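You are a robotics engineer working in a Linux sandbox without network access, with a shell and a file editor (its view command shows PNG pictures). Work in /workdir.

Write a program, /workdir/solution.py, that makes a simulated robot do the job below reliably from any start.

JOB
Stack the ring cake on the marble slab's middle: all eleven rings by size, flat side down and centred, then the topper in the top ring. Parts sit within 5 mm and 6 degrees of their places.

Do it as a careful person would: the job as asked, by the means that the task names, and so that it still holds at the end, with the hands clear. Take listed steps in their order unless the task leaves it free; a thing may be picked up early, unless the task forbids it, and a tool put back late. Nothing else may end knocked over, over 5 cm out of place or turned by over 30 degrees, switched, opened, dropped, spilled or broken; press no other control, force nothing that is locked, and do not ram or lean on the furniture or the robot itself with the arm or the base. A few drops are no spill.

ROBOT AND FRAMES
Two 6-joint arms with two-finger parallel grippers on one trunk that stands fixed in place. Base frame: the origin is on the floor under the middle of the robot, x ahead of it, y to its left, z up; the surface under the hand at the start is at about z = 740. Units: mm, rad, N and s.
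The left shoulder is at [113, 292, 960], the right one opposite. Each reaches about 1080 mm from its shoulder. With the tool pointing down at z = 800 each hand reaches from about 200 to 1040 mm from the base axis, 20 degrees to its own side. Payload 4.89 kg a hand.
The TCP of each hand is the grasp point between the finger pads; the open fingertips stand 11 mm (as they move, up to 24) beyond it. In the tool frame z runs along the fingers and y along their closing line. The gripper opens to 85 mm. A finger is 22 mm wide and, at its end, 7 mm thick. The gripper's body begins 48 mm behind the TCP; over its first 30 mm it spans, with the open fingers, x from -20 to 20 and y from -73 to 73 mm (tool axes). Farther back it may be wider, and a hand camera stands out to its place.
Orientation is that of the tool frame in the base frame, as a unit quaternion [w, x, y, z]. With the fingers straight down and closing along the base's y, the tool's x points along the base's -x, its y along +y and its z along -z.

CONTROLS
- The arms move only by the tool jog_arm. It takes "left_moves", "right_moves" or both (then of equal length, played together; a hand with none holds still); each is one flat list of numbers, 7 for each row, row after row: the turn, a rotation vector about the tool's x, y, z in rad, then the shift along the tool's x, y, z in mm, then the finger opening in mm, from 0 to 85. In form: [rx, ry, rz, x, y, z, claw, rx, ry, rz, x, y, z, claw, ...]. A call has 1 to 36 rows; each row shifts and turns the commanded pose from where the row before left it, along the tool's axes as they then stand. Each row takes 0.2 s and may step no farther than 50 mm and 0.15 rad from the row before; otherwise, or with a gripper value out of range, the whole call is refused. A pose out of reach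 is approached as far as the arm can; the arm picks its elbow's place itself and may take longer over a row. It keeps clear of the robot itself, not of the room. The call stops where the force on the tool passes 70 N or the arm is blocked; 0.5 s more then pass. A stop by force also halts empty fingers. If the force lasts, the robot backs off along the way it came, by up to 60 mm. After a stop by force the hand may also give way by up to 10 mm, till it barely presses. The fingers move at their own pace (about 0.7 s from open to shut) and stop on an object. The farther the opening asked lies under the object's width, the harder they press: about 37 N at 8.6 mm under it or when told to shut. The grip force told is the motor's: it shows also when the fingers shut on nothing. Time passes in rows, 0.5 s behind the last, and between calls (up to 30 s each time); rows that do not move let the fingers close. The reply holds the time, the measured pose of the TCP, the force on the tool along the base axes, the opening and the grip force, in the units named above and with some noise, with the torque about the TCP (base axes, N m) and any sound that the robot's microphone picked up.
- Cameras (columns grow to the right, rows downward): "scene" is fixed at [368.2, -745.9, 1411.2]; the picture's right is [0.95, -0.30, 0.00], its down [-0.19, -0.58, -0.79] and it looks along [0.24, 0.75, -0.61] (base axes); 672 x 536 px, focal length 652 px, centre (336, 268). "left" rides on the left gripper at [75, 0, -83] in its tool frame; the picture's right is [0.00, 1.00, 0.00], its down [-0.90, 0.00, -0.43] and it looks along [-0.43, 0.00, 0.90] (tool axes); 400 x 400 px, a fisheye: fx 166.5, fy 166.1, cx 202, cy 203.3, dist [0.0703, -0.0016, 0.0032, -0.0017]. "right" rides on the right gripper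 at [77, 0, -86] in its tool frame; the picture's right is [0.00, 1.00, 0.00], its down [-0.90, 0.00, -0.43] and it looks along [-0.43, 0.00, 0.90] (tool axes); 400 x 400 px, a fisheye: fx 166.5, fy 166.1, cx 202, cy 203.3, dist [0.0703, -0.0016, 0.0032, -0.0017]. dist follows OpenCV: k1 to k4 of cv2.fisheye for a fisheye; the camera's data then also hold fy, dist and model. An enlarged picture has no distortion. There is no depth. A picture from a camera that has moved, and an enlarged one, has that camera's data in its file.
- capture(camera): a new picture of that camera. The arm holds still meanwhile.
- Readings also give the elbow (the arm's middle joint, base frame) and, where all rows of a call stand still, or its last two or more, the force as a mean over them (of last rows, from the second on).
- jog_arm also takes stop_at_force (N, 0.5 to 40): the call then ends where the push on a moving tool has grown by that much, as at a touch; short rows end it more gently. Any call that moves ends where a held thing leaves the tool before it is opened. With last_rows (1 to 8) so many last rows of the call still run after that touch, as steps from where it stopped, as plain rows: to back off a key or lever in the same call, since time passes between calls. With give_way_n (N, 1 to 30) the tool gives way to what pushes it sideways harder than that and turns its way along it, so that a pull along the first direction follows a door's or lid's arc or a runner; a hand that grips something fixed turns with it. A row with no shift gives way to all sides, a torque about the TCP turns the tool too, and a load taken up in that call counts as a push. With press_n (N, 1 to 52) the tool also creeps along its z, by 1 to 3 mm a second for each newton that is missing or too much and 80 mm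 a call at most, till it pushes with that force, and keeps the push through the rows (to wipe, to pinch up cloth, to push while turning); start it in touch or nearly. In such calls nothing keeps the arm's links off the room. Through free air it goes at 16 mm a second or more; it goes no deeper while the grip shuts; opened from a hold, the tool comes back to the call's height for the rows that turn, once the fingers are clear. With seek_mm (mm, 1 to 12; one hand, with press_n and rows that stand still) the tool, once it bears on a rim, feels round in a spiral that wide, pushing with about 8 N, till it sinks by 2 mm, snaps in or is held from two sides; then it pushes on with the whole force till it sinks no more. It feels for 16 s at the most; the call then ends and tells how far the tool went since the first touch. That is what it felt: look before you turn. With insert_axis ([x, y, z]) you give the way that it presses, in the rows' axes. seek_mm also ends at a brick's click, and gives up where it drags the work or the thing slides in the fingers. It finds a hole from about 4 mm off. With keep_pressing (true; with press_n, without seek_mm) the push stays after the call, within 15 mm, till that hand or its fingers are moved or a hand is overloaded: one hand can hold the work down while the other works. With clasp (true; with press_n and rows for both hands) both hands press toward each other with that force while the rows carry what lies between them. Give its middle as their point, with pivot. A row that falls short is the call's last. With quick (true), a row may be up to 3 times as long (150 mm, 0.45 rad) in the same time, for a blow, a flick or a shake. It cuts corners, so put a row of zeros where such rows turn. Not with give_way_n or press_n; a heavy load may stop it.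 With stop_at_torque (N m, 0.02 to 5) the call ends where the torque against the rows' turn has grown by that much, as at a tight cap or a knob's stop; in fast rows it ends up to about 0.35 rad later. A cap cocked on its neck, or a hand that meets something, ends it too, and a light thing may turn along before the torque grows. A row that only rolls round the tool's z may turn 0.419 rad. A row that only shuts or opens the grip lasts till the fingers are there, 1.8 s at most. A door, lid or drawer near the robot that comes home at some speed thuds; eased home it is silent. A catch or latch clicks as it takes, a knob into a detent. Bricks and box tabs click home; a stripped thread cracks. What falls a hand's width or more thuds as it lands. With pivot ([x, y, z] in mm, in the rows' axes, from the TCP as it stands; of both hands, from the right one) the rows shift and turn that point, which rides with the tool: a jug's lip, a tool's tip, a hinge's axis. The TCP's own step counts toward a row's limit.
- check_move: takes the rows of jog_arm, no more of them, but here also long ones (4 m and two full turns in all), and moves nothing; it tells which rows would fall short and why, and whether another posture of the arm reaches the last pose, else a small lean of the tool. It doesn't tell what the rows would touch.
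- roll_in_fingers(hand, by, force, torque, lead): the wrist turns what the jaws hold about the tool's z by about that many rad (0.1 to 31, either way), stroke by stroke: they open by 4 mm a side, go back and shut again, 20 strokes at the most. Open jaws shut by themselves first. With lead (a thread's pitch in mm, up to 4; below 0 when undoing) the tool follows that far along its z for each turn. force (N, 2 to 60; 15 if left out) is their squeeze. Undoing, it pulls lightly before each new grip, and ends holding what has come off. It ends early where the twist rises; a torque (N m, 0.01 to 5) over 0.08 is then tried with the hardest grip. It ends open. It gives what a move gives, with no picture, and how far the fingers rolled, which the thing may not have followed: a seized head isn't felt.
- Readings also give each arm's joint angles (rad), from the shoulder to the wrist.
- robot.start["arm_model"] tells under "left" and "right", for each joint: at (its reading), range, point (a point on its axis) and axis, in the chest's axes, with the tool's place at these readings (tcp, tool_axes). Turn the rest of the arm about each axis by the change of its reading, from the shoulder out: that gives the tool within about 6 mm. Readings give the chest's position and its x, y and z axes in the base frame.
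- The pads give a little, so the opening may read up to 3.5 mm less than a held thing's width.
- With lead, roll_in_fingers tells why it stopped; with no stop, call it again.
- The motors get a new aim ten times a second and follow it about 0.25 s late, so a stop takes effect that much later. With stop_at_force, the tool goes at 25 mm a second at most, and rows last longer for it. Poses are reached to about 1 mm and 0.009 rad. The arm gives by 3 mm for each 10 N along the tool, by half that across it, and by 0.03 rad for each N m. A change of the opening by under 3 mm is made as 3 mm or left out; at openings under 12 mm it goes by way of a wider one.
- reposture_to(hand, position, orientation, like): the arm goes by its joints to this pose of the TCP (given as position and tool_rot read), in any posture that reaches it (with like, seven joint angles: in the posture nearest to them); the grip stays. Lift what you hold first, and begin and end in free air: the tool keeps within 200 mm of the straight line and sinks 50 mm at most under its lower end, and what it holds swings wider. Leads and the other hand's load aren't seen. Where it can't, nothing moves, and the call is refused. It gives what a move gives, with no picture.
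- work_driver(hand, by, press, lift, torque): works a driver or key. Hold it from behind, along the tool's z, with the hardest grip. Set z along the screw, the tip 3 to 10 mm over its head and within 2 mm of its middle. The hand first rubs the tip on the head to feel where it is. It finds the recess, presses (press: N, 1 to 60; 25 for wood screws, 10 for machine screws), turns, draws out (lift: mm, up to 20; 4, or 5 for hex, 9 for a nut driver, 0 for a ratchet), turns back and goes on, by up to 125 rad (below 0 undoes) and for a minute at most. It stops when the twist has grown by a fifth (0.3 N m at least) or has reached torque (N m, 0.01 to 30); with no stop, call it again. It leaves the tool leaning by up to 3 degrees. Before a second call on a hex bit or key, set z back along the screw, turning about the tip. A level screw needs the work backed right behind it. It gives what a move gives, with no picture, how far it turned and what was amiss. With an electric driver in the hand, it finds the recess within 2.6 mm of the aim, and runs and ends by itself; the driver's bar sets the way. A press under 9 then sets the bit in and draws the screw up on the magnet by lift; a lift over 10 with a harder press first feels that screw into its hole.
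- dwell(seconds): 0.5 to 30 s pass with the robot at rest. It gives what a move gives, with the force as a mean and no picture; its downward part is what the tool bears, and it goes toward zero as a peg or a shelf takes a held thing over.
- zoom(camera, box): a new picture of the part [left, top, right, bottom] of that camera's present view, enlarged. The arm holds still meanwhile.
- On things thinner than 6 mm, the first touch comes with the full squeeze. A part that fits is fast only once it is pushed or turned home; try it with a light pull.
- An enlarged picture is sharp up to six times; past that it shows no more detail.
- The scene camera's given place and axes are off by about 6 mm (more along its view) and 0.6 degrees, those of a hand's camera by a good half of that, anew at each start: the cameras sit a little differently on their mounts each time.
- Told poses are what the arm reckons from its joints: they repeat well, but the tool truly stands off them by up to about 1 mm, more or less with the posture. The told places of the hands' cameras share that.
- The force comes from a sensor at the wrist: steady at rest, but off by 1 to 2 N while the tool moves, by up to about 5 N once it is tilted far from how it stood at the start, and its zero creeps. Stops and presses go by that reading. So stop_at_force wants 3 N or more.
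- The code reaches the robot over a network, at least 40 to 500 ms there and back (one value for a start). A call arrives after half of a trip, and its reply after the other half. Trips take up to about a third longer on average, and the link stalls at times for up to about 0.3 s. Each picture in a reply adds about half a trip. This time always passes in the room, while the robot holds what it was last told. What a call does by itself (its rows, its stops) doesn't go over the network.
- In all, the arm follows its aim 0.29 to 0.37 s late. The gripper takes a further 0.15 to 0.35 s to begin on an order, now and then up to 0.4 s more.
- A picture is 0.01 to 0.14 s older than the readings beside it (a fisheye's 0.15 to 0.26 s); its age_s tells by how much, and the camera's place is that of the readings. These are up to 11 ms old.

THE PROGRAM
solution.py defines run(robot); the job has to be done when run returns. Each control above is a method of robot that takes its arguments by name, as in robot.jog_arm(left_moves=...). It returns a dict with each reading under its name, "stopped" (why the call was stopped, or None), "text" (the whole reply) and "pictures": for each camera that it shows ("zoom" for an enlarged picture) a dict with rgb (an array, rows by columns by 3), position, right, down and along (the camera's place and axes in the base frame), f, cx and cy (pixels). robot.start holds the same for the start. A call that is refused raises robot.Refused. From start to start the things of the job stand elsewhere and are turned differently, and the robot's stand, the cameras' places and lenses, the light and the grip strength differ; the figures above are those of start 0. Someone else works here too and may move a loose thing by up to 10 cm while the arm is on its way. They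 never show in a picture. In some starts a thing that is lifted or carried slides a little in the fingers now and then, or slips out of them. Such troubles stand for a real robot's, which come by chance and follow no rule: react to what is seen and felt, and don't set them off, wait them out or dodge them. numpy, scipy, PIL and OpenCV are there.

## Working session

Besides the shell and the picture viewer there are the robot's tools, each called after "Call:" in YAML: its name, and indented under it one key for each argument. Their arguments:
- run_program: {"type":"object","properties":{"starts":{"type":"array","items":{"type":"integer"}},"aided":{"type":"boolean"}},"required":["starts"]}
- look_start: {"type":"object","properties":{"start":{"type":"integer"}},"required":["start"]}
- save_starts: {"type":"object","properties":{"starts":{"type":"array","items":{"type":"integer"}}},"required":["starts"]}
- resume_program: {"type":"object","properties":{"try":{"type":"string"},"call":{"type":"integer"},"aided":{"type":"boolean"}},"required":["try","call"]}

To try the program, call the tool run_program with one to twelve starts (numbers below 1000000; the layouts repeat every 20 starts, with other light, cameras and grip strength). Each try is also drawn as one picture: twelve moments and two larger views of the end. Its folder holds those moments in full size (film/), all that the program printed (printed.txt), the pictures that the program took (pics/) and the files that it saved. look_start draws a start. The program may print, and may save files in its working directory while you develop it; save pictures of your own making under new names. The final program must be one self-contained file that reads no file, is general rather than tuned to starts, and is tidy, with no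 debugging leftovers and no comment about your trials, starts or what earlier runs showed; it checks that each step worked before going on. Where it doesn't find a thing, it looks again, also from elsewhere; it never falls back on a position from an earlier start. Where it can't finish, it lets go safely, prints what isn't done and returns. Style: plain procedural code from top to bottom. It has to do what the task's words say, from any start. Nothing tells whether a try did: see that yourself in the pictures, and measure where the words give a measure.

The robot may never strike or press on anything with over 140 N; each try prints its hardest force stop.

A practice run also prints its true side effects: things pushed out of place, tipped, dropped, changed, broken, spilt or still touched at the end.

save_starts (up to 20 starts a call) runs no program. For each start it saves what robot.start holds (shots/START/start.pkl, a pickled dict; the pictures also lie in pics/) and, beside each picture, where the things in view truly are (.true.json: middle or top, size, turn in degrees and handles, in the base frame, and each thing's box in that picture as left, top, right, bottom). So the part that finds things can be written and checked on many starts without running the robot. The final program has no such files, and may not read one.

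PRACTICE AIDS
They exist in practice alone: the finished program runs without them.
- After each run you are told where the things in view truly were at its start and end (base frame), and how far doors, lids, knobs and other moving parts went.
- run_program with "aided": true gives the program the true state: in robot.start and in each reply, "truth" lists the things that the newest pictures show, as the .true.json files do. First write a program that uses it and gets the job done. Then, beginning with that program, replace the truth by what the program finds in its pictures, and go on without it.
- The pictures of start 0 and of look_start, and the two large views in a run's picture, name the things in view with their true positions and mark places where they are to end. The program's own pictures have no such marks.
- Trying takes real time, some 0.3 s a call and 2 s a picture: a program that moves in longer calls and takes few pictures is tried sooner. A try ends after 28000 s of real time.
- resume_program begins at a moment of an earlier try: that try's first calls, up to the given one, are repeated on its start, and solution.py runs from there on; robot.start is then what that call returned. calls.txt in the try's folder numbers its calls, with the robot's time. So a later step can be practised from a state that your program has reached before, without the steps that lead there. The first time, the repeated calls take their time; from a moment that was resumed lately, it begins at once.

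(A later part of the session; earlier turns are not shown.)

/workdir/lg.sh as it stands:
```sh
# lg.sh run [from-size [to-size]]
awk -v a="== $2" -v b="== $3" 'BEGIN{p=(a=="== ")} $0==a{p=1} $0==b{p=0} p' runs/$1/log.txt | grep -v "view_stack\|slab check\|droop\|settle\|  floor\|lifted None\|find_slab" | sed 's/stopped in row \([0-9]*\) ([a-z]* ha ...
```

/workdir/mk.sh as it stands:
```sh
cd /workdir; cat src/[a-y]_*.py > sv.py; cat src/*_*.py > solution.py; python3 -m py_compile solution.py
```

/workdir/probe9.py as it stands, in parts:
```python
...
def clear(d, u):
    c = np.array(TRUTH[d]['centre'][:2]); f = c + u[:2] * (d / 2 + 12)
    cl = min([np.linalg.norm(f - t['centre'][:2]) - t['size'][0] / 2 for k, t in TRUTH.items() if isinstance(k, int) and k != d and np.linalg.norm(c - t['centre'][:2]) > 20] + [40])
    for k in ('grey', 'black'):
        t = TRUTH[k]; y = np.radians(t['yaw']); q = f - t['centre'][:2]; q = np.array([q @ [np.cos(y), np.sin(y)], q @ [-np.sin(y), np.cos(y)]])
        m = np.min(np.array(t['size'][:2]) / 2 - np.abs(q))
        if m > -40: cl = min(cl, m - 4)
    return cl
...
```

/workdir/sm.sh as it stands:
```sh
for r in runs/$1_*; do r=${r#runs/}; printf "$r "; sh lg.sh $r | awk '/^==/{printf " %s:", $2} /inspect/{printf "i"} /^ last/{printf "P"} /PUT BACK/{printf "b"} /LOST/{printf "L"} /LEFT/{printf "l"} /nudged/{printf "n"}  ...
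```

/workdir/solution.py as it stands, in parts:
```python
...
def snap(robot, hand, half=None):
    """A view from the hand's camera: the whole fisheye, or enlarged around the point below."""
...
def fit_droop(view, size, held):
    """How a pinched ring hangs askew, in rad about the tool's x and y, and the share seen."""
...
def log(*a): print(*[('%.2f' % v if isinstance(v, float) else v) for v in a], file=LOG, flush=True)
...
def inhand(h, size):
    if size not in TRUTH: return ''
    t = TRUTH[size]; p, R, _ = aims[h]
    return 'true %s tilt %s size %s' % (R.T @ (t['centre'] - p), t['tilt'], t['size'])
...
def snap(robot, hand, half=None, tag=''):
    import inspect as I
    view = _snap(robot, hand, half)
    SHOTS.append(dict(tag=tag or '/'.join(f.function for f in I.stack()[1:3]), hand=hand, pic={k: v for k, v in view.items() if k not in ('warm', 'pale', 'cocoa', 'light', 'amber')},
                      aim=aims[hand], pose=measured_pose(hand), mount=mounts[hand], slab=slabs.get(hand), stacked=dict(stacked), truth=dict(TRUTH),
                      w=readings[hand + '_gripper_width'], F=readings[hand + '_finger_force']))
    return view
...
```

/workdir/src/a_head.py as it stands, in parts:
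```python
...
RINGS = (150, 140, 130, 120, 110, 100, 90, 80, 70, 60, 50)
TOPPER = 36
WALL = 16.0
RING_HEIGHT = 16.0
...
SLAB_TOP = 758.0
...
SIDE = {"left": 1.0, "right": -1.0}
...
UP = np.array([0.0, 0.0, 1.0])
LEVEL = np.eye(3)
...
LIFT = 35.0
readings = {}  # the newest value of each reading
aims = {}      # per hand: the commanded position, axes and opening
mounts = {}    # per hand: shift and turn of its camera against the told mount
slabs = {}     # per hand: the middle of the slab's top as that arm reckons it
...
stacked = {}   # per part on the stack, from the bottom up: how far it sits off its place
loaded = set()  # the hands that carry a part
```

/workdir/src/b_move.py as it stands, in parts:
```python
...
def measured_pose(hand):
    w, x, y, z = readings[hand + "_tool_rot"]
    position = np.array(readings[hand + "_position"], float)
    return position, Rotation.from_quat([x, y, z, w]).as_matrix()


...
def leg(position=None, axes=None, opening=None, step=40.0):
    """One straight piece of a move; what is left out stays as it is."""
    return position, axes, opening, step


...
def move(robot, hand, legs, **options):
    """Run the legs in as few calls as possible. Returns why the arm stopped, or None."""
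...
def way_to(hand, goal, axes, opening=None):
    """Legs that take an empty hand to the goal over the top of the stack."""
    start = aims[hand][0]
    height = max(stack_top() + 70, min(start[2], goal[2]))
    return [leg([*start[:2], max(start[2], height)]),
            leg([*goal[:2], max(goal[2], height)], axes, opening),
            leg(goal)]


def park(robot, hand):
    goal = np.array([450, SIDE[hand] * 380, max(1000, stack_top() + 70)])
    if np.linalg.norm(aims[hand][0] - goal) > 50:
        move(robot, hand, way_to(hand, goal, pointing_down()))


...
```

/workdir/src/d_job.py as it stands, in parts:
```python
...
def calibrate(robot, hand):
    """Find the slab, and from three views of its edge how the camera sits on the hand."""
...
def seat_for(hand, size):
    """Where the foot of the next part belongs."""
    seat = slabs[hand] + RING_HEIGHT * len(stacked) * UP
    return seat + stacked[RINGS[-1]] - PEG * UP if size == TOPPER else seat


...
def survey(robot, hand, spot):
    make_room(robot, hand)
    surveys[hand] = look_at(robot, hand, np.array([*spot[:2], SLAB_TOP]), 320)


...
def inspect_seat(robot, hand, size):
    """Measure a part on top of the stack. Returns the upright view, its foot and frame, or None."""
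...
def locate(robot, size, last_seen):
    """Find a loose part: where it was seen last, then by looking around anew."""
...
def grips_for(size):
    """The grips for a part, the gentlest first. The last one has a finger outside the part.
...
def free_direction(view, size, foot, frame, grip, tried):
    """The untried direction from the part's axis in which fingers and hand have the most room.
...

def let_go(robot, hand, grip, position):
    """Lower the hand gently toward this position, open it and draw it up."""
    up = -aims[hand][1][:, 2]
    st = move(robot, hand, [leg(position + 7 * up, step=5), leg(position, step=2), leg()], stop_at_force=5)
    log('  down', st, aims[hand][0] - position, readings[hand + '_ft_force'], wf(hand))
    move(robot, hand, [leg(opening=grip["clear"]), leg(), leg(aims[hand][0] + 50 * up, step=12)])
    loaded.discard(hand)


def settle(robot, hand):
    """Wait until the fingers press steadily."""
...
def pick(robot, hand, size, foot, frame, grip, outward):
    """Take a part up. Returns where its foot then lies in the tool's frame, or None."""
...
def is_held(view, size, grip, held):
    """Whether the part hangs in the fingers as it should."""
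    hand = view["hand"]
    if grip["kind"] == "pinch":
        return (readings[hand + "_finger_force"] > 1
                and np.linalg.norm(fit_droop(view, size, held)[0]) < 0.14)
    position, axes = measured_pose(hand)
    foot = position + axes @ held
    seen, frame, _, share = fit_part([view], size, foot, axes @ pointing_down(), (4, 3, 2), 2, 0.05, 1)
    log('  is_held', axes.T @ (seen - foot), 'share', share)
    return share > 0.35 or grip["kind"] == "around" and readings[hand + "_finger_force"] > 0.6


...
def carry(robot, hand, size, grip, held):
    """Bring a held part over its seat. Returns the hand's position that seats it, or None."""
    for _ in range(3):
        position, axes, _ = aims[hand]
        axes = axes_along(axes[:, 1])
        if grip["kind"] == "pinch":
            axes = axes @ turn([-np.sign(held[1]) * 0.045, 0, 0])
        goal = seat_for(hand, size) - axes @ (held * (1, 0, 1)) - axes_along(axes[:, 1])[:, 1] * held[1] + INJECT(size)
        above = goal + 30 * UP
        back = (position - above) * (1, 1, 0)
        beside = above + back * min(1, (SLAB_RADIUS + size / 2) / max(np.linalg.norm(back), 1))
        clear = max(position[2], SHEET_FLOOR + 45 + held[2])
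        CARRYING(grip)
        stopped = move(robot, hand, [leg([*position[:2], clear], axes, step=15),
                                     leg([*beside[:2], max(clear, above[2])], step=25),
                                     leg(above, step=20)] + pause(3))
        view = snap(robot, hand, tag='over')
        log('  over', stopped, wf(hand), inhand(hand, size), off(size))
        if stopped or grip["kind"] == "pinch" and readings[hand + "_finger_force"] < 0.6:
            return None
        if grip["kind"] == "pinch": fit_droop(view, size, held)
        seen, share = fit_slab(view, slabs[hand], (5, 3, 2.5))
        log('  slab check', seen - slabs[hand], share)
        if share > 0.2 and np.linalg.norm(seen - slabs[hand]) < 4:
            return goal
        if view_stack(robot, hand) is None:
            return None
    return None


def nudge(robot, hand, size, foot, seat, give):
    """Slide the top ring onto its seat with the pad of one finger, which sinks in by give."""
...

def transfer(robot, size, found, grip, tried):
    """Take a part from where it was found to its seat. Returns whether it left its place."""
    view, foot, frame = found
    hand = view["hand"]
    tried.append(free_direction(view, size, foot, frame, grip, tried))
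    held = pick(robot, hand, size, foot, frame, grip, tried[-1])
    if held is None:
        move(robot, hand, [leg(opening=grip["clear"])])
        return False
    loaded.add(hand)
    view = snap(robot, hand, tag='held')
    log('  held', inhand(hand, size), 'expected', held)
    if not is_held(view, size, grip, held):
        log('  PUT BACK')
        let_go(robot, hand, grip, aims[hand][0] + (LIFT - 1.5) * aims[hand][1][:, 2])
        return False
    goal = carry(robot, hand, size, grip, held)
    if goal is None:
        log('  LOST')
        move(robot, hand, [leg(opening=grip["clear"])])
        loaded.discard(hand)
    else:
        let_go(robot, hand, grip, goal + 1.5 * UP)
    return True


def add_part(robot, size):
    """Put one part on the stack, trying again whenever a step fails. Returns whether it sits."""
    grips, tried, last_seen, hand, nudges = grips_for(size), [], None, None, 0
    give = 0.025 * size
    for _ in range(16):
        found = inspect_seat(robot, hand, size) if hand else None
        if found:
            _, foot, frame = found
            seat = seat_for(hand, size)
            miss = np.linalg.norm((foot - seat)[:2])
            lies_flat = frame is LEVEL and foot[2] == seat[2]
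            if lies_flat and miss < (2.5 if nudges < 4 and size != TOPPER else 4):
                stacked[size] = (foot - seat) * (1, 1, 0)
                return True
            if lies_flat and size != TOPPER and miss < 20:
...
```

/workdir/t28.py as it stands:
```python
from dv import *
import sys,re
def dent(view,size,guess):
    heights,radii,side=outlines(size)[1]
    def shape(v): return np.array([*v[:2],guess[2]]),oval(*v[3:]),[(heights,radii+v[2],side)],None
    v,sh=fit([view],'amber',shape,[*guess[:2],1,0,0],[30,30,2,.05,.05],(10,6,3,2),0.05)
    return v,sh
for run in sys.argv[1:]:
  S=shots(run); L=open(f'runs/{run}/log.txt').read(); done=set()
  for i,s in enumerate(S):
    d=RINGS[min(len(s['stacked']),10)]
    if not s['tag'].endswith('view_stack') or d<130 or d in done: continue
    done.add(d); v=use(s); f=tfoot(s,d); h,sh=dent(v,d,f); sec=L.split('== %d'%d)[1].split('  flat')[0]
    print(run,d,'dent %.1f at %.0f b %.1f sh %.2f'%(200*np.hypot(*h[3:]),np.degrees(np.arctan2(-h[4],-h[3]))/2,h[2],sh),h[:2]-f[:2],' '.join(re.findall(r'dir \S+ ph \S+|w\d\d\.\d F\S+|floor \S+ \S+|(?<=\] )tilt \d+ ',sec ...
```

```bash
cd /workdir; sh sm.sh 040; python3 t28.py $(ls runs | grep '^040') 2>&1 | cut -c1-200; grep -h -B1 "slab check" runs/040_*/log.txt | grep droop | cut -c1-120; grep -h "seat\|FAILED" runs/040_*/log.txt | cut -c1-120
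```

```text
040_start13  150:. 140:. 130:. 120: GAVEUP
040_start3  150:. 140:. 130:. 120: GAVEUP
040_start4  150:. 140:iPofsnfs 130:. 120: GAVEUP
040_start6  150:. 140:. 130:. 120: GAVEUP
040_start7  150:. 140:. 130:. 120: GAVEUP
040_start8  150:. 140:iPloLfi. 130:. 120: GAVEUP
040_start13 150 dent 0.6 at -88 b 1.4 sh 1.00 [0.3 0. ] dir 155 ph -0 floor True 0.27 w14.4 F5.1 tilt 1  w14.1 F4.1 tilt 0  w14.1 F5.0
040_start13 140 dent 0.6 at -76 b 1.3 sh 1.00 [ 0.6 -0.9] dir -138 ph 2 floor True 0.28 w14.1 F4.8 tilt 2  w14.1 F4.5 tilt 1  w14.1 F4.1
040_start13 130 dent 0.7 at -65 b 1.2 sh 1.00 [-0.5  0.7] dir -145 ph 2 floor True 0.39 w14.4 F5.8 tilt 1  w14.1 F4.2 tilt 2  w14.1 F4.6
040_start3 150 dent 0.5 at -77 b 1.5 sh 1.00 [-0.8 -0.4] dir -134 ph -2 floor True 0.27 w14.8 F6.2 tilt 1  w14.0 F5.1 tilt 1  w14.0 F5.1
040_start3 140 dent 0.6 at -75 b 1.4 sh 1.00 [ 1.5 -1.5] dir -142 ph -1 floor True -0.02 w14.4 F5.6 tilt 1  w14.0 F5.0 tilt 2  w14.0 F5.0
040_start3 130 dent 0.6 at -60 b 1.3 sh 1.00 [-0.8  0.4] dir -141 ph 1 floor True 0.19 w14.8 F5.2 tilt 1  w14.0 F4.9 tilt 2  w14.0 F4.9
040_start4 150 dent 0.6 at -69 b 1.5 sh 1.00 [-0.6 -0.6] dir -135 ph -0 floor True -0.03 w14.0 F7.9 tilt 1  w14.0 F5.4 tilt 2  w14.0 F6.1
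040_start4 140 dent 1.4 at 31 b 0.9 sh 1.00 [ 1.  -0.4] dir 40 ph 0 floor True 0.28 w14.0 F5.2 tilt 1  w14.0 F4.9 tilt 2  w14.0 F4.5
040_start4 130 dent 0.6 at -66 b 1.2 sh 1.00 [ 0.1 -0.5] dir -143 ph 2 floor True 0.19 w14.0 F4.2 tilt 3  w13.6 F3.6 tilt 4  w13.6 F3.1
040_start6 150 dent 0.3 at -64 b 1.0 sh 1.00 [-0.   0.6] dir -26 ph -2 floor True 0.17 w13.7 F7.0 tilt 0  w13.7 F7.1 tilt 2  w13.7 F7.3
040_start6 140 dent 0.2 at -39 b 1.1 sh 1.00 [ 0.  -1.3] dir 175 ph -0 floor True 0.98 w14.1 F7.1 tilt 1  w14.1 F6.7 tilt 2  w14.1 F6.9
040_start6 130 dent 2.5 at -18 b 0.4 sh 1.00 [1.4 0.3] dir -10 ph 2 floor True 0.39 w13.7 F7.4 tilt 0  w13.7 F7.3 tilt 2  w13.7 F6.6
040_start7 150 dent 0.6 at -52 b 1.2 sh 1.00 [-0.3 -1.3] dir -23 ph -2 floor True -0.23 w14.1 F6.0 tilt 1  w13.4 F6.1 tilt 2  w13.4 F6.3
040_start7 140 dent 1.2 at 47 b 0.8 sh 1.00 [-0.9 -0. ] dir -140 ph -0 floor True 0.38 w13.4 F8.0 tilt 0  w14.1 F5.6 tilt 1  w14.1 F5.8
040_start7 130 dent 0.3 at 52 b 0.9 sh 1.00 [-0.7 -1. ] dir -143 ph 1 floor True -0.11 w13.4 F6.9 tilt 0  w13.4 F6.7 tilt 2  w13.4 F7.3
040_start8 150 dent 0.4 at -70 b 1.4 sh 1.00 [-0.3  0.3] dir 138 ph -1 floor True 0.07 w14.4 F5.6 tilt 1  w14.4 F4.6 tilt 5  w14.0 F5.6
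040_start8 140 dent 2.4 at -4 b 0.9 sh 0.13 [ 0.5 -1.1] dir 39 ph 1 floor True -0.12 w14.0 F5.8 tilt 1  w12.4 F0.1 tilt 0 
040_start8 130 dent 0.7 at -54 b 1.3 sh 1.00 [-0.1  0.2] dir 17 ph 0 floor True -0.11 w14.4 F5.3 tilt 1  w14.4 F4.4 tilt 2  w14.4 F4.2
  droop [('-0.05 -0.01 0.4 0.84 -0.9', '0.61'), ('-0.06 -0.01 0.3 0.84 -0.9', '0.61')]
  droop [('-0.05 0.03 1.4 0.76 -0.1', '0.41'), ('-0.04 0.06 2.0 0.71 0.9', '0.29')]
  droop [('0.02 -0.03 1.6 0.83 -0.7', '0.47'), ('0.01 -0.04 1.6 0.82 -0.6', '0.39')]
  droop [('0.04 -0.01 1.2 0.81 -1.2', '0.59'), ('0.05 -0.02 1.2 0.81 -1.2', '0.62')]
  droop [('0.02 -0.03 -0.7 0.84 -0.7', '0.49'), ('-0.11 0.05 2.6 0.71 1.0', '0.35')]
  droop [('0.02 -0.02 0.9 0.85 -0.9', '0.50'), ('-0.01 -0.00 1.6 0.82 -0.5', '0.47')]
  droop [('0.02 0.03 0.9 0.76 -1.4', '0.54'), ('0.11 -0.04 0.4 0.85 -1.0', '0.57')]
  droop [('-0.07 -0.07 0.0 0.87 -0.6', '0.52'), ('-0.03 0.00 2.8 0.75 1.6', '0.31')]
  droop [('0.13 0.01 1.7 0.83 0.2', '0.36'), ('0.16 -0.01 1.2 0.86 0.0', '0.38')]
  droop [('0.01 -0.01 0.7 0.82 -1.1', '0.53'), ('0.02 -0.01 0.6 0.82 -1.1', '0.54')]
  droop [('-0.06 -0.05 1.3 0.86 -0.8', '0.49'), ('-0.04 0.08 5.2 0.74 0.8', '0.35')]
  droop [('-0.02 -0.00 0.4 0.79 -0.9', '0.48'), ('-0.04 0.03 2.3 0.75 0.2', '0.38')]
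  droop [('-0.06 0.01 0.7 0.76 -1.3', '0.54'), ('0.11 -0.12 -0.3 0.91 -1.2', '0.56')]
  droop [('-0.01 -0.00 1.9 0.81 -0.9', '0.47'), ('-0.06 0.03 3.7 0.75 0.3', '0.36')]
  droop [('-0.01 -0.02 0.3 0.80 -0.8', '0.46'), ('-0.01 -0.02 0.2 0.81 -0.8', '0.47')]
  droop [('-0.12 0.04 0.5 0.81 -1.2', '0.62'), ('-0.12 0.04 0.5 0.81 -1.2', '0.62')]
  droop [('-0.07 0.02 1.2 0.76 -0.6', '0.46'), ('0.18 0.04 3.2 0.81 0.9', '0.24')]
  droop [('-0.05 -0.03 -1.3 0.89 -1.4', '0.53'), ('-0.00 0.06 2.1 0.79 0.6', '0.33')]
  seat [ 1.   0.  -1.2] tilt 0.4 wider 0.7 share 1.00
  seat [-0.1 -1.1 -0.4] tilt 0.3 wider -0.0 share 1.00
  seat [-1.8 -1.5 -0.6] tilt 0.2 wider 0.3 share 1.00
  seat [-1.8 -0.4 -1.3] tilt 0.5 wider 1.0 share 1.00
  seat [-0.8 -1.3 -1.1] tilt 0.2 wider 0.8 share 0.99
  seat [-1.9  0.7 -0.9] tilt 0.1 wider 0.6 share 0.99
  seat [-1.1 -1.2 -1.3] tilt 0.7 wider 1.1 share 1.00
  seat [ 2.6  1.8 -0.9] tilt 0.4 wider 0.3 share 0.99
  seat [ 0.3  0.6 -0.7] tilt 0.4 wider 0.3 share 1.00
  seat [-1.6 -0.3 -1.4] tilt 0.2 wider 0.8 share 0.99
  seat [ 0.1 -1.2 -1.4] tilt 0.6 wider -0.1 share 1.00
  seat [-2.  -0.2 -0.5] tilt 0.3 wider -0.1 share 0.99
  seat [ 0.6 -0.6 -1. ] tilt 0.7 wider -1.1 share 0.98
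  seat [ 1.   0.5 -2.1] tilt 0.4 wider 0.6 share 1.00
  seat [-2.8 -0.2 -0.5] tilt 0.3 wider -0.8 share 0.98
  seat [-1.4 -1.3 -1.4] tilt 0.6 wider -0.2 share 1.00
  seat [-0.6 -0.5 -1.4] tilt 0.5 wider 1.0 share 1.00
  seat [ 0.6 -1.9 -1.1] tilt 0.3 wider 0.5 share 0.99
  seat [ 0.5  0.3 -1.4] tilt 0.2 wider 0.8 share 1.00
```

```bash
cd /workdir; python3 - <<'E'
def sub(f,a,b,n=1):
    s=open(f).read(); assert s.count(a)>=1,(f,a); open(f,'w').write(s.replace(a,b) if n==0 else s.replace(a,b,n))
f='src/d_job.py'
s=open(f).read()
i=s.index('def transfer(')
s=s[:i]+'''def transfer(robot, size, found, grip, tried):
    """Take a part from where it was found to its seat. Returns whether it left its place."""
    view, foot, frame = found
    hand = view["hand"]
    tried.append(free_direction(view, size, foot, frame, grip, tried))
    held = pick(robot, hand, size, foot, frame, grip, tried[-1])
    if held is None:
        move(robot, hand, [leg(opening=grip["clear"])])
        return False
    position, axes, _ = aims[hand]
    loaded[hand] = (grip, position, axes)
    view = snap(robot, hand, tag='held')
    log('  held', inhand(hand, size), 'expected', held)
    if not is_held(view, size, grip, held):
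        log('  PUT BACK')
        put_back(robot, hand)
        return False
    goal = carry(robot, hand, size, grip, held)
    if goal is not None:
        let_go(robot, hand, goal + 1.5 * UP)
    elif has_slipped(hand):
        log('  LOST')
        move(robot, hand, [leg(opening=grip["clear"])])
        del loaded[hand]
    else:
        log('  PUT BACK')
        put_back(robot, hand)
    return True


def add_part(robot, size, hand=None):
    """Put one part on the stack, trying again whenever a step fails. Returns whether it sits.

    With a hand given, the part may be on its seat already, and that hand looks there first.
    """
    grips, tried, last_seen, pushed = grips_for(size), [], None, None
    nudges, give = 0, 0.025 * size
    for _ in range(20):
        found = inspect_seat(robot, hand, size) if hand else None
        if found:
            _, foot, frame = found
            seat = seat_for(hand, size)
            miss = np.linalg.norm((foot - seat)[:2])
            lies_flat = frame is LEVEL and foot[2] == seat[2]
            if lies_flat and miss < (2.5 if nudges < 4 and size != TOPPER else 4):
                stacked[size] = (foot - seat) * (1, 1, 0)
                return True
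            if lies_flat and size != TOPPER and miss < 20:
                if nudges:
                    give += np.clip((foot - seat) @ pushed, -2, 2)
                pushed = (foot - seat) / miss
                nudge(robot, hand, size, foot, seat, give)
                nudges += 1
                continue
        else:
            found = locate(robot, size, last_seen)
            if not found:
                return False
            if hand and stacked and found[1][2] < SLAB_TOP + 5:
                # The part fell on its way and may have shifted the top ring.
                log('  RECHECK')
                if not add_part(robot, stacked.popitem()[0], hand):
                    return False
                last_seen, hand = found[1], None
                continue
        last_seen = found[1]
        moved = transfer(robot, size, found, grips[len(tried) % len(grips)], tried)
        hand = found[0]["hand"] if moved or last_seen[2] > SLAB_TOP + 5 else None
        if moved:
            tried.clear()
    return False


def build_cake(robot):
    """Stack all parts. Returns what went wrong, or None."""
    for hand in ("right", "left"):
        if not calibrate(robot, hand):
            return "the marble slab was not found"
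        survey(robot, hand, slabs[hand][:2] + (40, SIDE[hand] * 290))
    for size in PARTS:
        log('==', size)
        if not add_part(robot, size):
            log('GAVE UP', size)
            return "a part could not be found or seated"
    return None


def run(robot):
    readings.update(robot.start)
    for hand in SIDE:
        aims[hand] = (*measured_pose(hand), 85.0)
        mounts[hand] = np.zeros(6)
    try:
        problem = build_cake(robot)
    except robot.Refused as refusal:
        problem = f"a call was refused ({refusal})"
    for hand in SIDE:
        try:
            if hand in loaded:
                put_back(robot, hand)
            park(robot, hand)
        except robot.Refused as refusal:
            print(f"The {hand} hand could not be drawn back: {refusal}")
    if problem:
        missing = ["topper" if size == TOPPER else f"{size} mm ring"
                   for size in PARTS if size not in stacked]
        print(f"Not finished: {problem}. Not stacked: {', '.join(missing)}.")
    else:
        print("The cake is stacked.")
'''
open(f,'w').write(s)
sub(f,'''def let_go(robot, hand, grip, position):
    """Lower the hand gently toward this position, open it and draw it up."""
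    up = -aims[hand][1][:, 2]''','''def let_go(robot, hand, position):
    """Lower a loaded hand gently toward this position, open it and draw it up."""
    grip, up = loaded[hand][0], -aims[hand][1][:, 2]''')
sub(f,'''    loaded.discard(hand)


def settle''','''    del loaded[hand]


def put_back(robot, hand):
    """Set a part down where it was taken up."""
    _, position, axes = loaded[hand]
    if np.linalg.norm(aims[hand][0] - position) > 1:
        move(robot, hand, way_to(hand, position, axes))
    let_go(robot, hand, position + (LIFT - 1.5) * axes[:, 2])


def has_slipped(hand):
    """Whether a pinch has lost its ring. The other grips are too light to tell by their force."""
    return loaded[hand][0]["kind"] == "pinch" and readings[hand + "_finger_force"] < 0.6


def settle''')
sub(f,'''        if stopped or grip["kind"] == "pinch" and readings[hand + "_finger_force"] < 0.6:
            return None
        if grip["kind"] == "pinch": fit_droop(view, size, held)
''','''        if stopped or has_slipped(hand):
            return None
''')
sub(f,'''        return (readings[hand + "_finger_force"] > 1
                and np.linalg.norm(fit_droop(view, size, held)[0]) < 0.14)''','''        return not has_slipped(hand) and np.linalg.norm(fit_droop(view, size, held)[0]) < 0.15''')
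sub('src/a_head.py','loaded = set()  # the hands that carry a part','loaded = {}    # per hand that carries a part: the grip, and its pose just after the lift')
sub('src/a_head.py','WALL = 16.0','PARTS = (*RINGS, TOPPER)\nWALL = 16.0')
sub('src/b_move.py','take an empty hand','take a hand')
E
sed -i 's#/LOST/{printf "L"}#/LOST/{printf "L"} /RECHECK/{printf "R"}#' sm.sh
sh mk.sh; echo "DROP['p']=0.35" >> solution.py
```

```text
(no output)
```

Call:
run_program:
  starts: [14,15,16,17]
  aided: true

```text
start 14: the program ran to its end; ended at 421 s after 199 calls; force stops 0; side effects: none; picture: runs/041_start14/film.png
truly, at the start (base frame, mm): marble cake slab middle [575.0, -65.0, 749.0], turned -83.0 degrees; cake ring middle [698.0, 272.0, 752.0], turned 89.0 degrees; cake ring middle [698.0, -421.0, 752.0], turned 130.0 degrees; cake ring middle [572.0, 143.0, 752.0], turned 169.0 degrees; cake ring middle [568.0, -281.0, 752.0], turned -150.0 degrees; cake ring middle [714.0, -271.0, 752.0], turned -110.0 degrees; cake ring middle [740.0, 118.0, 752.0], turned 97.0 degrees; cake ring middle [563.0, -455.0, 752.0], turned -30.0 degrees; cake ring middle [528.0, 294.0, 752.0], turned -93.0 degrees; cake ring middle [698.0, 272.0, 752.0], turned 49.0 degrees; cake ring middle [698.0, -421.0, 752.0], turned 90.0 degrees; cake ring middle [572.0, 143.0, 752.0], turned 129.0 degrees; chocolate topper middle [513.0, -371.0, 765.0], turned 90.0 degrees; black baking sheet middle [638.0, -355.0, 744.0], turned -90.0 degrees; grey baking sheet middle [639.0, 212.0, 744.0], turned -91.0 degrees; ring cake leaflet middle [935.0, -91.0, 873.0], turned -90.0 degrees
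truly, at the end (base frame, mm): marble cake slab middle [573.0, -70.0, 749.0], turned -83.0 degrees; cake ring middle [572.0, -71.0, 766.0], turned 85.0 degrees; cake ring middle [571.0, -72.0, 782.0], turned 129.0 degrees; cake ring middle [573.0, 50.0, 775.0], turned 171.0 degrees; cake ring middle [568.0, -281.0, 752.0], turned -150.0 degrees; cake ring middle [714.0, -271.0, 752.0], turned -110.0 degrees; cake ring middle [740.0, 118.0, 752.0], turned 97.0 degrees; cake ring middle [563.0, -455.0, 752.0], turned -30.0 degrees; cake ring middle [528.0, 294.0, 752.0], turned -93.0 degrees; cake ring middle [698.0, 272.0, 752.0], turned 49.0 degrees; cake ring middle [698.0, -421.0, 752.0], turned 90.0 degrees; cake ring middle [572.0, 143.0, 752.0], turned 129.0 degrees; chocolate topper middle [513.0, -371.0, 765.0], turned 90.0 degrees; black baking sheet middle [638.0, -355.0, 744.0], turned -90.0 degrees; grey baking sheet middle [639.0, 212.0, 744.0], turned -91.0 degrees
Not finished: a part could not be found or seated. Not stacked: 130 mm ring, 120 mm ring, 110 mm ring, 100 mm ring, 90 mm ring, 80 mm ring, 70 mm ring, 60 mm ring, 50 mm ring, topper.

start 15: the program ran to its end; ended at 746 s after 339 calls; force stops 0; side effects: none; picture: runs/041_start15/film.png
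truly, at the start (base frame, mm): marble cake slab middle [745.0, 39.0, 749.0], turned -95.0 degrees; cake ring middle [849.0, 376.0, 752.0], turned 90.0 degrees; cake ring middle [848.0, -321.0, 752.0], turned 130.0 degrees; cake ring middle [725.0, 246.0, 752.0], turned 170.0 degrees; cake ring middle [718.0, -181.0, 752.0], turned -150.0 degrees; cake ring middle [864.0, -171.0, 752.0], turned -110.0 degrees; cake ring middle [873.0, 226.0, 752.0], turned -70.0 degrees; cake ring middle [713.0, -355.0, 752.0], turned -30.0 degrees; cake ring middle [703.0, 406.0, 752.0], turned 10.0 degrees; cake ring middle [849.0, 376.0, 752.0], turned 50.0 degrees; cake ring middle [848.0, -321.0, 752.0], turned 90.0 degrees; cake ring middle [725.0, 246.0, 752.0], turned 130.0 degrees; chocolate topper middle [663.0, -271.0, 765.0], turned 90.0 degrees; grey baking sheet middle [791.0, 316.0, 744.0], turned -90.0 degrees; black baking sheet middle [788.0, -255.0, 744.0], turned -90.0 degrees
truly, at the end (base frame, mm): marble cake slab middle [745.0, 39.0, 749.0], turned -95.0 degrees; cake ring middle [745.0, 40.0, 766.0], turned 90.0 degrees; cake ring middle [746.0, 38.0, 782.0], turned 130.0 degrees; cake ring middle [747.0, 43.0, 798.0], turned 170.0 degrees; cake ring middle [722.0, -48.0, 785.0], turned -163.0 degrees; cake ring middle [864.0, -171.0, 752.0], turned -110.0 degrees; cake ring middle [873.0, 226.0, 752.0], turned -70.0 degrees; cake ring middle [713.0, -355.0, 752.0], turned -30.0 degrees; cake ring middle [703.0, 406.0, 752.0], turned 10.0 degrees; cake ring middle [849.0, 376.0, 752.0], turned 50.0 degrees; cake ring middle [848.0, -321.0, 752.0], turned 90.0 degrees; cake ring middle [725.0, 246.0, 752.0], turned 130.0 degrees; chocolate topper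 middle [663.0, -271.0, 765.0], turned 90.0 degrees; grey baking sheet middle [791.0, 316.0, 744.0], turned -90.0 degrees; black baking sheet middle [788.0, -255.0, 744.0], turned -90.0 degrees
Not finished: a part could not be found or seated. Not stacked: 120 mm ring, 110 mm ring, 100 mm ring, 90 mm ring, 80 mm ring, 70 mm ring, 60 mm ring, 50 mm ring, topper.

start 16: the program ran to its end; ended at 525 s after 293 calls; force stops 0; side effects: none; picture: runs/041_start16/film.png
truly, at the start (base frame, mm): marble cake slab middle [577.0, 41.0, 749.0], turned -91.0 degrees; cake ring middle [696.0, 384.0, 752.0], turned 88.0 degrees; cake ring middle [692.0, -332.0, 752.0], turned 128.0 degrees; cake ring middle [568.0, 258.0, 752.0], turned 168.0 degrees; cake ring middle [568.0, -187.0, 752.0], turned -152.0 degrees; cake ring middle [714.0, -183.0, 752.0], turned -112.0 degrees; cake ring middle [715.0, 233.0, 752.0], turned -72.0 degrees; cake ring middle [556.0, -360.0, 752.0], turned -32.0 degrees; cake ring middle [551.0, 418.0, 752.0], turned 8.0 degrees; cake ring middle [696.0, 384.0, 752.0], turned 48.0 degrees; cake ring middle [692.0, -332.0, 752.0], turned 88.0 degrees; cake ring middle [568.0, 258.0, 752.0], turned 128.0 degrees; chocolate topper middle [509.0, -274.0, 765.0], turned 88.0 degrees; grey baking sheet middle [636.0, 326.0, 744.0], turned -92.0 degrees; black baking sheet middle [635.0, -263.0, 744.0], turned -92.0 degrees; ring cake leaflet middle [918.0, 8.0, 873.0], turned -88.0 degrees
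truly, at the end (base frame, mm): marble cake slab middle [573.0, -141.0, 749.0], turned -91.0 degrees; cake ring middle [550.0, -7.0, 759.0], turned 107.0 degrees; cake ring middle [574.0, -142.0, 766.0], turned 134.0 degrees; cake ring middle [566.0, 262.0, 752.0], turned 170.0 degrees; cake ring middle [546.0, -315.0, 752.0], turned -142.0 degrees; cake ring middle [700.0, -312.0, 752.0], turned -102.0 degrees; cake ring middle [715.0, 230.0, 752.0], turned -71.0 degrees; cake ring middle [565.0, -489.0, 752.0], turned -22.0 degrees; cake ring middle [551.0, 418.0, 752.0], turned 8.0 degrees; cake ring middle [696.0, 384.0, 752.0], turned 48.0 degrees; cake ring middle [694.0, -437.0, 752.0], turned 98.0 degrees; cake ring middle [568.0, 258.0, 752.0], turned 128.0 degrees; chocolate topper middle [504.0, -415.0, 765.0], turned 98.0 degrees; black baking sheet middle [626.0, -385.0, 744.0], turned -81.0 degrees; grey baking sheet middle [636.0, 326.0, 744.0], turned -92.0 degrees; yellow prep bowl middle [546.0, -713.0, 764.0], turned 90.0 degrees
Not finished: a part could not be found or seated. Not stacked: 140 mm ring, 130 mm ring, 120 mm ring, 110 mm ring, 100 mm ring, 90 mm ring, 80 mm ring, 70 mm ring, 60 mm ring, 50 mm ring, topper.

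start 17: the program ran to its end; ended at 989 s after 446 calls; force stops 0; side effects: none; picture: runs/041_start17/film.png
truly, at the start (base frame, mm): marble cake slab middle [741.0, -19.0, 749.0], turned -89.0 degrees; cake ring middle [846.0, 318.0, 752.0], turned 87.0 degrees; cake ring middle [848.0, -371.0, 752.0], turned 130.0 degrees; cake ring middle [715.0, 195.0, 752.0], turned 167.0 degrees; cake ring middle [718.0, -231.0, 752.0], turned -150.0 degrees; cake ring middle [864.0, -221.0, 752.0], turned -110.0 degrees; cake ring middle [862.0, 167.0, 752.0], turned -73.0 degrees; cake ring middle [713.0, -405.0, 752.0], turned -30.0 degrees; cake ring middle [702.0, 356.0, 752.0], turned 7.0 degrees; cake ring middle [846.0, 318.0, 752.0], turned 47.0 degrees; cake ring middle [848.0, -371.0, 752.0], turned 90.0 degrees; cake ring middle [715.0, 195.0, 752.0], turned 127.0 degrees; chocolate topper middle [663.0, -321.0, 765.0], turned 90.0 degrees; black baking sheet middle [788.0, -305.0, 744.0], turned -90.0 degrees; grey baking sheet middle [785.0, 262.0, 744.0], turned -93.0 degrees
truly, at the end (base frame, mm): marble cake slab middle [741.0, -19.0, 749.0], turned -89.0 degrees; cake ring middle [740.0, -22.0, 766.0], turned 89.0 degrees; cake ring middle [742.0, -20.0, 782.0], turned 132.0 degrees; cake ring middle [741.0, -20.0, 798.0], turned 171.0 degrees; cake ring middle [741.0, -20.0, 814.0], turned -150.0 degrees; cake ring middle [740.0, -20.0, 830.0], turned -109.0 degrees; cake ring middle [740.0, -19.0, 846.0], turned -74.0 degrees; cake ring middle [738.0, -20.0, 862.0], turned -29.0 degrees; cake ring middle [738.0, -22.0, 878.0], turned 6.0 degrees; cake ring middle [735.0, 78.0, 769.0], turned 12.0 degrees;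 cake ring middle [848.0, -371.0, 752.0], turned 90.0 degrees; cake ring middle [715.0, 222.0, 752.0], turned 112.0 degrees; chocolate topper middle [663.0, -321.0, 765.0], turned 90.0 degrees; black baking sheet middle [788.0, -305.0, 744.0], turned -90.0 degrees; grey baking sheet middle [785.0, 262.0, 744.0], turned -93.0 degrees
Not finished: a part could not be found or seated. Not stacked: 70 mm ring, 60 mm ring, 50 mm ring, topper.
```

```bash
cd /workdir; sh sm.sh 041
```

```text
041_start14  150:iPooLfsPofs 140:. 130:iP*oLfiiiiP*oLfiiiiiiiii GAVEUP
041_start15 ! 150:iPofsnfs 140:iPofsnfs 130:iP*oLfiiP*oLfiP*oLfiP*oLf. 120:iPbiP*ofiRfsiPbiP*ofiiiiiiii GAVEUP
041_start16  150:iP*oLfiiPloblfiP*oLfiPo*oLfiiPbiP*oLfsPbliPolfsnfs 140:iPolfsPolfsPolfsiii GAVEUP
041_start17  150:iP*oLfiiP*oLfsPofs 140:iP*oLfiiRfs. 130:iP*oLfiRfs. 120:iPb. 110:. 100:!. 90:iPb. 80:. 70:iP*ofiRfsiP*ofiiiiii GAVEUP
```

```bash
cd /workdir; cat runs/041_start16/log.txt | grep -v "droop\|settle" | cut -c1-150
```

```text
  find_slab 0.87 577.30 42.60
right calib [-0.4 -1.7  1.4] [-0.5 -2.1 -1. ] share 1.00 err [-1.1  0.5]
  find_slab 0.89 576.70 36.30
left calib [ 4.5 -0.9 -3.5] [-6.9 -5.1 -2.5] share 1.00 err [ 0.5 -1.3]
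== 150
  inspect 150 left [696.3 383.  743. ] tilt 0.3 wider 0.3 share 1.00 err [ 0.2 -1.  -1. ] tt 0
  last pinch dir -115 ph -1 [ 0.9  0.8 -0. ] wider 1.1 share 0.76 err [ 1.1 -0.2]
  floor True -0.03
  lifted None w14.8 F5.6
  held true [ 0.2 66.3 19.5] tilt 2 size [150.0, 150.0, 16.0] expected [-0.  66.5 24.5]
  INJECTED drop at row 7 of 21
  over None w12.2 F0.1 true [ 21.2 268.   56.6] tilt 0 size [150.0, 150.0, 16.0] off [ 26. 222.] z [760.0, 776.0] tilt 0
  LOST
  view_stack [ 42.2 -30.6   0. ] 0.88 err [ 0.7 -0.9]
  find_slab 0.89 619.30 8.44
  view_stack [ 42. -31.   0.] 1.00 err [ 0.6 -1.3]
  flat [0. 0. 0.] wider 0.0 share 0.00 off [ 26. 222.] z [760.0, 776.0] tilt 0
  inspect: nothing at [696.3 383.  744. ]
  inspect 150 left [645.5 231.3 758.6] tilt 0.1 wider 0.5 share 0.96 err [ 0.5 -0.7 -1.4] tt 0
  last pinch dir 65 ph -1 [ 1.2 -1.9  0. ] wider 1.8 share 0.58 err [ 1.8 -2.6]
  floor False 2.50
  lifted None w14.8 F5.0
  held true [  1.2 -65.2  21.2] tilt 4 size [150.0, 150.0, 16.0] expected [  0.  -66.5  26.6]
  over stopped in row 9 (left hand): the held thing left the tool; the commanded pose is now the measured one w14.8 F4.6 true [  3.9 -60.7  48.6] tilt
  PUT BACK
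  down stopped in row 5 (left hand): the held thing left the tool; the commanded pose is now the measured one [-0.3 -0.5 13.3] [0.0, 0.5, -0.3] w12.2 
  view_stack [ -8.7 -38.8   0. ] 0.89 err [ 0.8 -1.1]
  find_slab 0.71 610.08 -30.19
  view_stack [ -8.9 -38.8   0. ] 0.90 err [ 0.6 -1. ]
  flat [0. 0. 0.] wider 0.0 share 0.00 off [ 35. 263.] z [760.0, 776.0] tilt 0
  inspect 150 left [645.8 233.3 758.8] tilt 0.2 wider 0.4 share 0.96 err [ 0.8 -0.7 -1.2] tt 0
  last pinch dir 64 ph -2 [ 1.  -1.7  0. ] wider 1.6 share 0.57 err [ 1.8 -2.4]
  floor False 2.50
  lifted None w14.8 F5.4
  held true [  1.4 -65.3  28.4] tilt 8 size [150.0, 150.0, 16.0] expected [  0.  -66.5  26.6]
  INJECTED drop at row 1 of 17
  over None w12.2 F0.0 true [ 82.6 177.8  38.6] tilt 0 size [150.0, 150.0, 16.0] off [ 34. 254.] z [760.0, 776.0] tilt 0
  LOST
  view_stack [-0.2 -0.2  0. ] 0.89 err [ 0.5 -1.3]
  flat [0. 0. 0.] wider 0.0 share 0.00 off [ 34. 254.] z [760.0, 776.0] tilt 0
  inspect 150 left [645.3 224.5 758.5] tilt 0.2 wider 0.6 share 0.97 err [ 1.3 -0.5 -1.5] tt 0
  last pinch dir 61 ph -1 [ 1.1 -2.4  0. ] wider 2.2 share 0.57 err [ 2.4 -2.9]
  floor False 2.50
  lifted None w14.8 F4.7
  held true [  0.4 -66.2  21.1] tilt 3 size [150.0, 150.0, 16.0] expected [ -0.  -66.5  26.6]
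  over None w15.1 F5.9 true [ 16.1 -58.3  45.3] tilt 24 size [150.0, 150.0, 16.0] off [ 27. 123.] z [730.0, 814.0] tilt 24
  slab check [ 0.5 -4.2  0. ] 0.03
  view_stack [-5.1 -2.5  0. ] 0.04 err [ 32.4 108.2]
  find_slab 0.57 573.30 -140.39
  view_stack [ -37.3 -111.7    0. ] 0.78 err [ 0.2 -0.9]
  INJECTED drop at row 1 of 18
  over None w12.2 F0.1 true [ -81.8 -110.3   55.6] tilt 5 size [150.0, 150.0, 16.0] off [ 82. -46.] z [747.0, 781.0] tilt 5
  LOST
  view_stack [0.  0.2 0. ] 0.88 err [ 0.2 -0.8]
  flat [-8.3  0.   0. ] wider 0.0 share 0.03 off [ 82. -46.] z [747.0, 781.0] tilt 5
  inspect: nothing at [645.3 224.5 758.5]
  inspect 150 right [ 652.  -183.6  754.6] tilt 4.8 wider -2.5 share 1.00 err [-2.4  3.  -1.4] tt 5
  last pinch dir 117 ph -1 [-0.3 -1.6  0. ] wider -2.7 share 0.56 err [-3.3  1.8]
  floor False 2.50
  lifted None w14.8 F4.5
  held true [  0.3 -65.4  37.3] tilt 21 size [150.0, 150.0, 16.0] expected [ -0.  -66.5  26.6]
  PUT BACK
  down None [0. 0. 0.] [-0.9, 0.5, 1.1] w14.0 F2.8
  inspect 150 right [ 649.6 -180.9  755.1] tilt 5.1 wider -2.5 share 1.00 err [-2.8  2.7 -0.9] tt 5
  last pinch dir 139 ph -2 [ 1.  -1.3  0. ] wider -1.7 share 0.49 err [-2.4  1.8]
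  floor False 2.50
  lifted None w14.4 F4.4
  held true [  1.6 -64.6  21.7] tilt 9 size [150.0, 150.0, 16.0] expected [ -0.  -66.5  26.6]
  INJECTED drop at row 5 of 10
  over None w12.2 F0.1 true [ -6.4 -95.9  52. ] tilt 1 size [150.0, 150.0, 16.0] off [ 26. -14.] z [758.0, 776.0] tilt 1
  LOST
  view_stack [ 0.3 -0.2  0. ] 0.63 err [-0.9  0.9]
  flat [ 25.8 -12.4   0. ] wider -1.7 share 1.00 off [ 26. -14.] z [758.0, 776.0] tilt 1
  seat [ 24.6 -12.3  -0.6] tilt 1.9 wider -3.6 share 1.00
  last pinch dir 139 ph -1 [-0. -0. -0.] wider -2.1 share 0.56 err [-1.2  2.5]
  floor False 2.50
  lifted None w14.8 F4.9
  held true [  0.7 -63.4  35.6] tilt 14 size [150.0, 150.0, 16.0] expected [  0.  -66.5  26.6]
  PUT BACK
  down stopped in row 8 (right hand): the held thing left the tool; the commanded pose is now the measured one [-0.5 -0.4  5.4] [-0.8, 1.1, 1.0] w13.0
  inspect 150 right [ 595.4 -149.2  757.2] tilt 0.7 wider -2.7 share 1.00 err [-2.7  3.8 -1.8] tt 1
  last pinch dir 164 ph -0 [ 0.9  0.6 -0. ] wider -2.0 share 0.63 err [-1.7  4.4]
  floor False 2.50
  lifted None w14.4 F5.2
  held true [ -0.1 -62.3  22.7] tilt 4 size [150.0, 150.0, 16.0] expected [ -0.  -66.5  26.6]
  over None w14.4 F4.4 true [ -0.3 -59.7  35.3] tilt 12 size [150.0, 150.0, 16.0] off [-7.  3.] z [753.0, 812.0] tilt 12
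  slab check [ 0.4 -0.4  0. ] 0.59
  down stopped in row 7 (right hand): the held thing left the tool; the commanded pose is now the measured one [-0.3 -0.   5.7] [-0.2, 0.3, 0.7] w13.0
  view_stack [-0.3 -0.1  0. ] 0.90 err [-1.2  0.7]
  flat [-2.2  3.6  0. ] wider -1.7 share 1.00 off [-2.  1.] z [758.0, 776.0] tilt 1
  seat [-2.5  3.6 -1.2] tilt 1.3 wider -3.1 share 1.00
  nudged None [-0.1, 0.3, 0.0]
  view_stack [0.4 0.1 0. ] 0.90 err [-0.8  0.9]
  flat [-0.2  0.5  0. ] wider -1.6 share 1.00 off [ 0. -2.] z [758.0, 776.0] tilt 1
  seat [-1.   0.7 -1.3] tilt 1.1 wider -2.9 share 1.00
== 140
  inspect 140 right [ 693.2 -437.   743.5] tilt 0.1 wider 0.4 share 1.00 err [-0.8  1.  -0.5] tt 0
  last pinch dir -131 ph 1 [ 0.9 -0.2  0. ] wider 0.9 share 0.70 err [0.1 0.9]
  floor True 0.28
  lifted None w14.4 F4.6
  held true [-0.1 61.2 19.9] tilt 2 size [140.0, 140.0, 16.0] expected [ 0.  61.4 24.5]
  over None w14.4 F4.1 true [-1.7 58.3 44.2] tilt 20 size [140.0, 140.0, 16.0] off [-1. -2.] z [751.0, 822.0] tilt 20
  slab check [-0.5  0.2  0. ] 0.64
  down stopped in row 10 (right hand): the held thing left the tool; the commanded pose is now the measured one [ 0.5 -0.1 -1.3] [0.1, -0.2, 0.1] w12.
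  view_stack [-0.1 -0.2  0. ] 0.82 err [-0.8  0.7]
  flat [ 0.3 -5.9  0. ] wider -3.9 share 1.00 off [ 0. -6.] z [758.0, 774.0] tilt 0
  seat [  0.   -6.  -16.9] tilt 0.2 wider 0.3 share 1.00
  last pinch dir 47 ph -1 [-0.1 -1.3  0. ] wider 2.0 share 0.71 err [-0.9 -0.6]
  floor False 2.50
  lifted None w14.4 F4.3
  held true [  0.2 -61.3  19.7] tilt 2 size [140.0, 140.0, 16.0] expected [  0.  -61.4  26.6]
  over None w14.4 F4.2 true [  0.9 -57.   45.2] tilt 21 size [140.0, 140.0, 16.0] off [1. 4.] z [755.0, 821.0] tilt 21
  slab check [-0.5  0.8  0. ] 0.52
  down stopped in row 9 (right hand): the held thing left the tool; the commanded pose is now the measured one [-0.2  0.2  1.7] [0.0, 0.4, 0.8] w13.0 
  view_stack [-0.2 -0.1  0. ] 0.82 err [-1.   0.6]
  flat [-2.6  3.9  0. ] wider -1.9 share 1.00 off [-2.  2.] z [754.0, 796.0] tilt 8
  seat [-2.6  3.7 -8.1] tilt 7.7 wider 0.4 share 0.98
  last pinch dir -23 ph -0 [-0.4  1.8 -0. ] wider 2.7 share 0.65 err [-2.   4.2]
  floor False 2.50
  lifted None w14.8 F5.2
  held true [ 0.4 60.5 19. ] tilt 7 size [140.0, 140.0, 16.0] expected [-0.  61.4 26.6]
  over None w14.4 F4.1 true [-0.6 57.6 45.2] tilt 21 size [140.0, 140.0, 16.0] off [2. 0.] z [747.0, 828.0] tilt 21
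  slab check [ 0.2 -0.3  0. ] 0.60
  down stopped in row 10 (right hand): the held thing left the tool; the commanded pose is now the measured one [ 0.1 -0.3  0. ] [-0.5, 0.1, -0.1] w12
  view_stack [-0.  0.  0.] 0.82 err [-1.1  0.6]
  flat [ 1.4 -1.4  0. ] wider -3.8 share 1.00 off [ 1. -1.] z [758.0, 774.0] tilt 0
  seat [-0.6  1.1 -9.2] tilt 6.6 wider 2.8 share 0.54
  inspect: nothing at [551.2 -14.2 768. ]
  inspect: nothing at [553.1  -7.4 768. ]
  inspect 140 right [ 525.6 -302.6  781.7] tilt 36.7 wider 5.9 share 0.19 err [ -50.8 -164.8   22.1] tt 0
GAVE UP 140
clock 525.00 pictures 117
```

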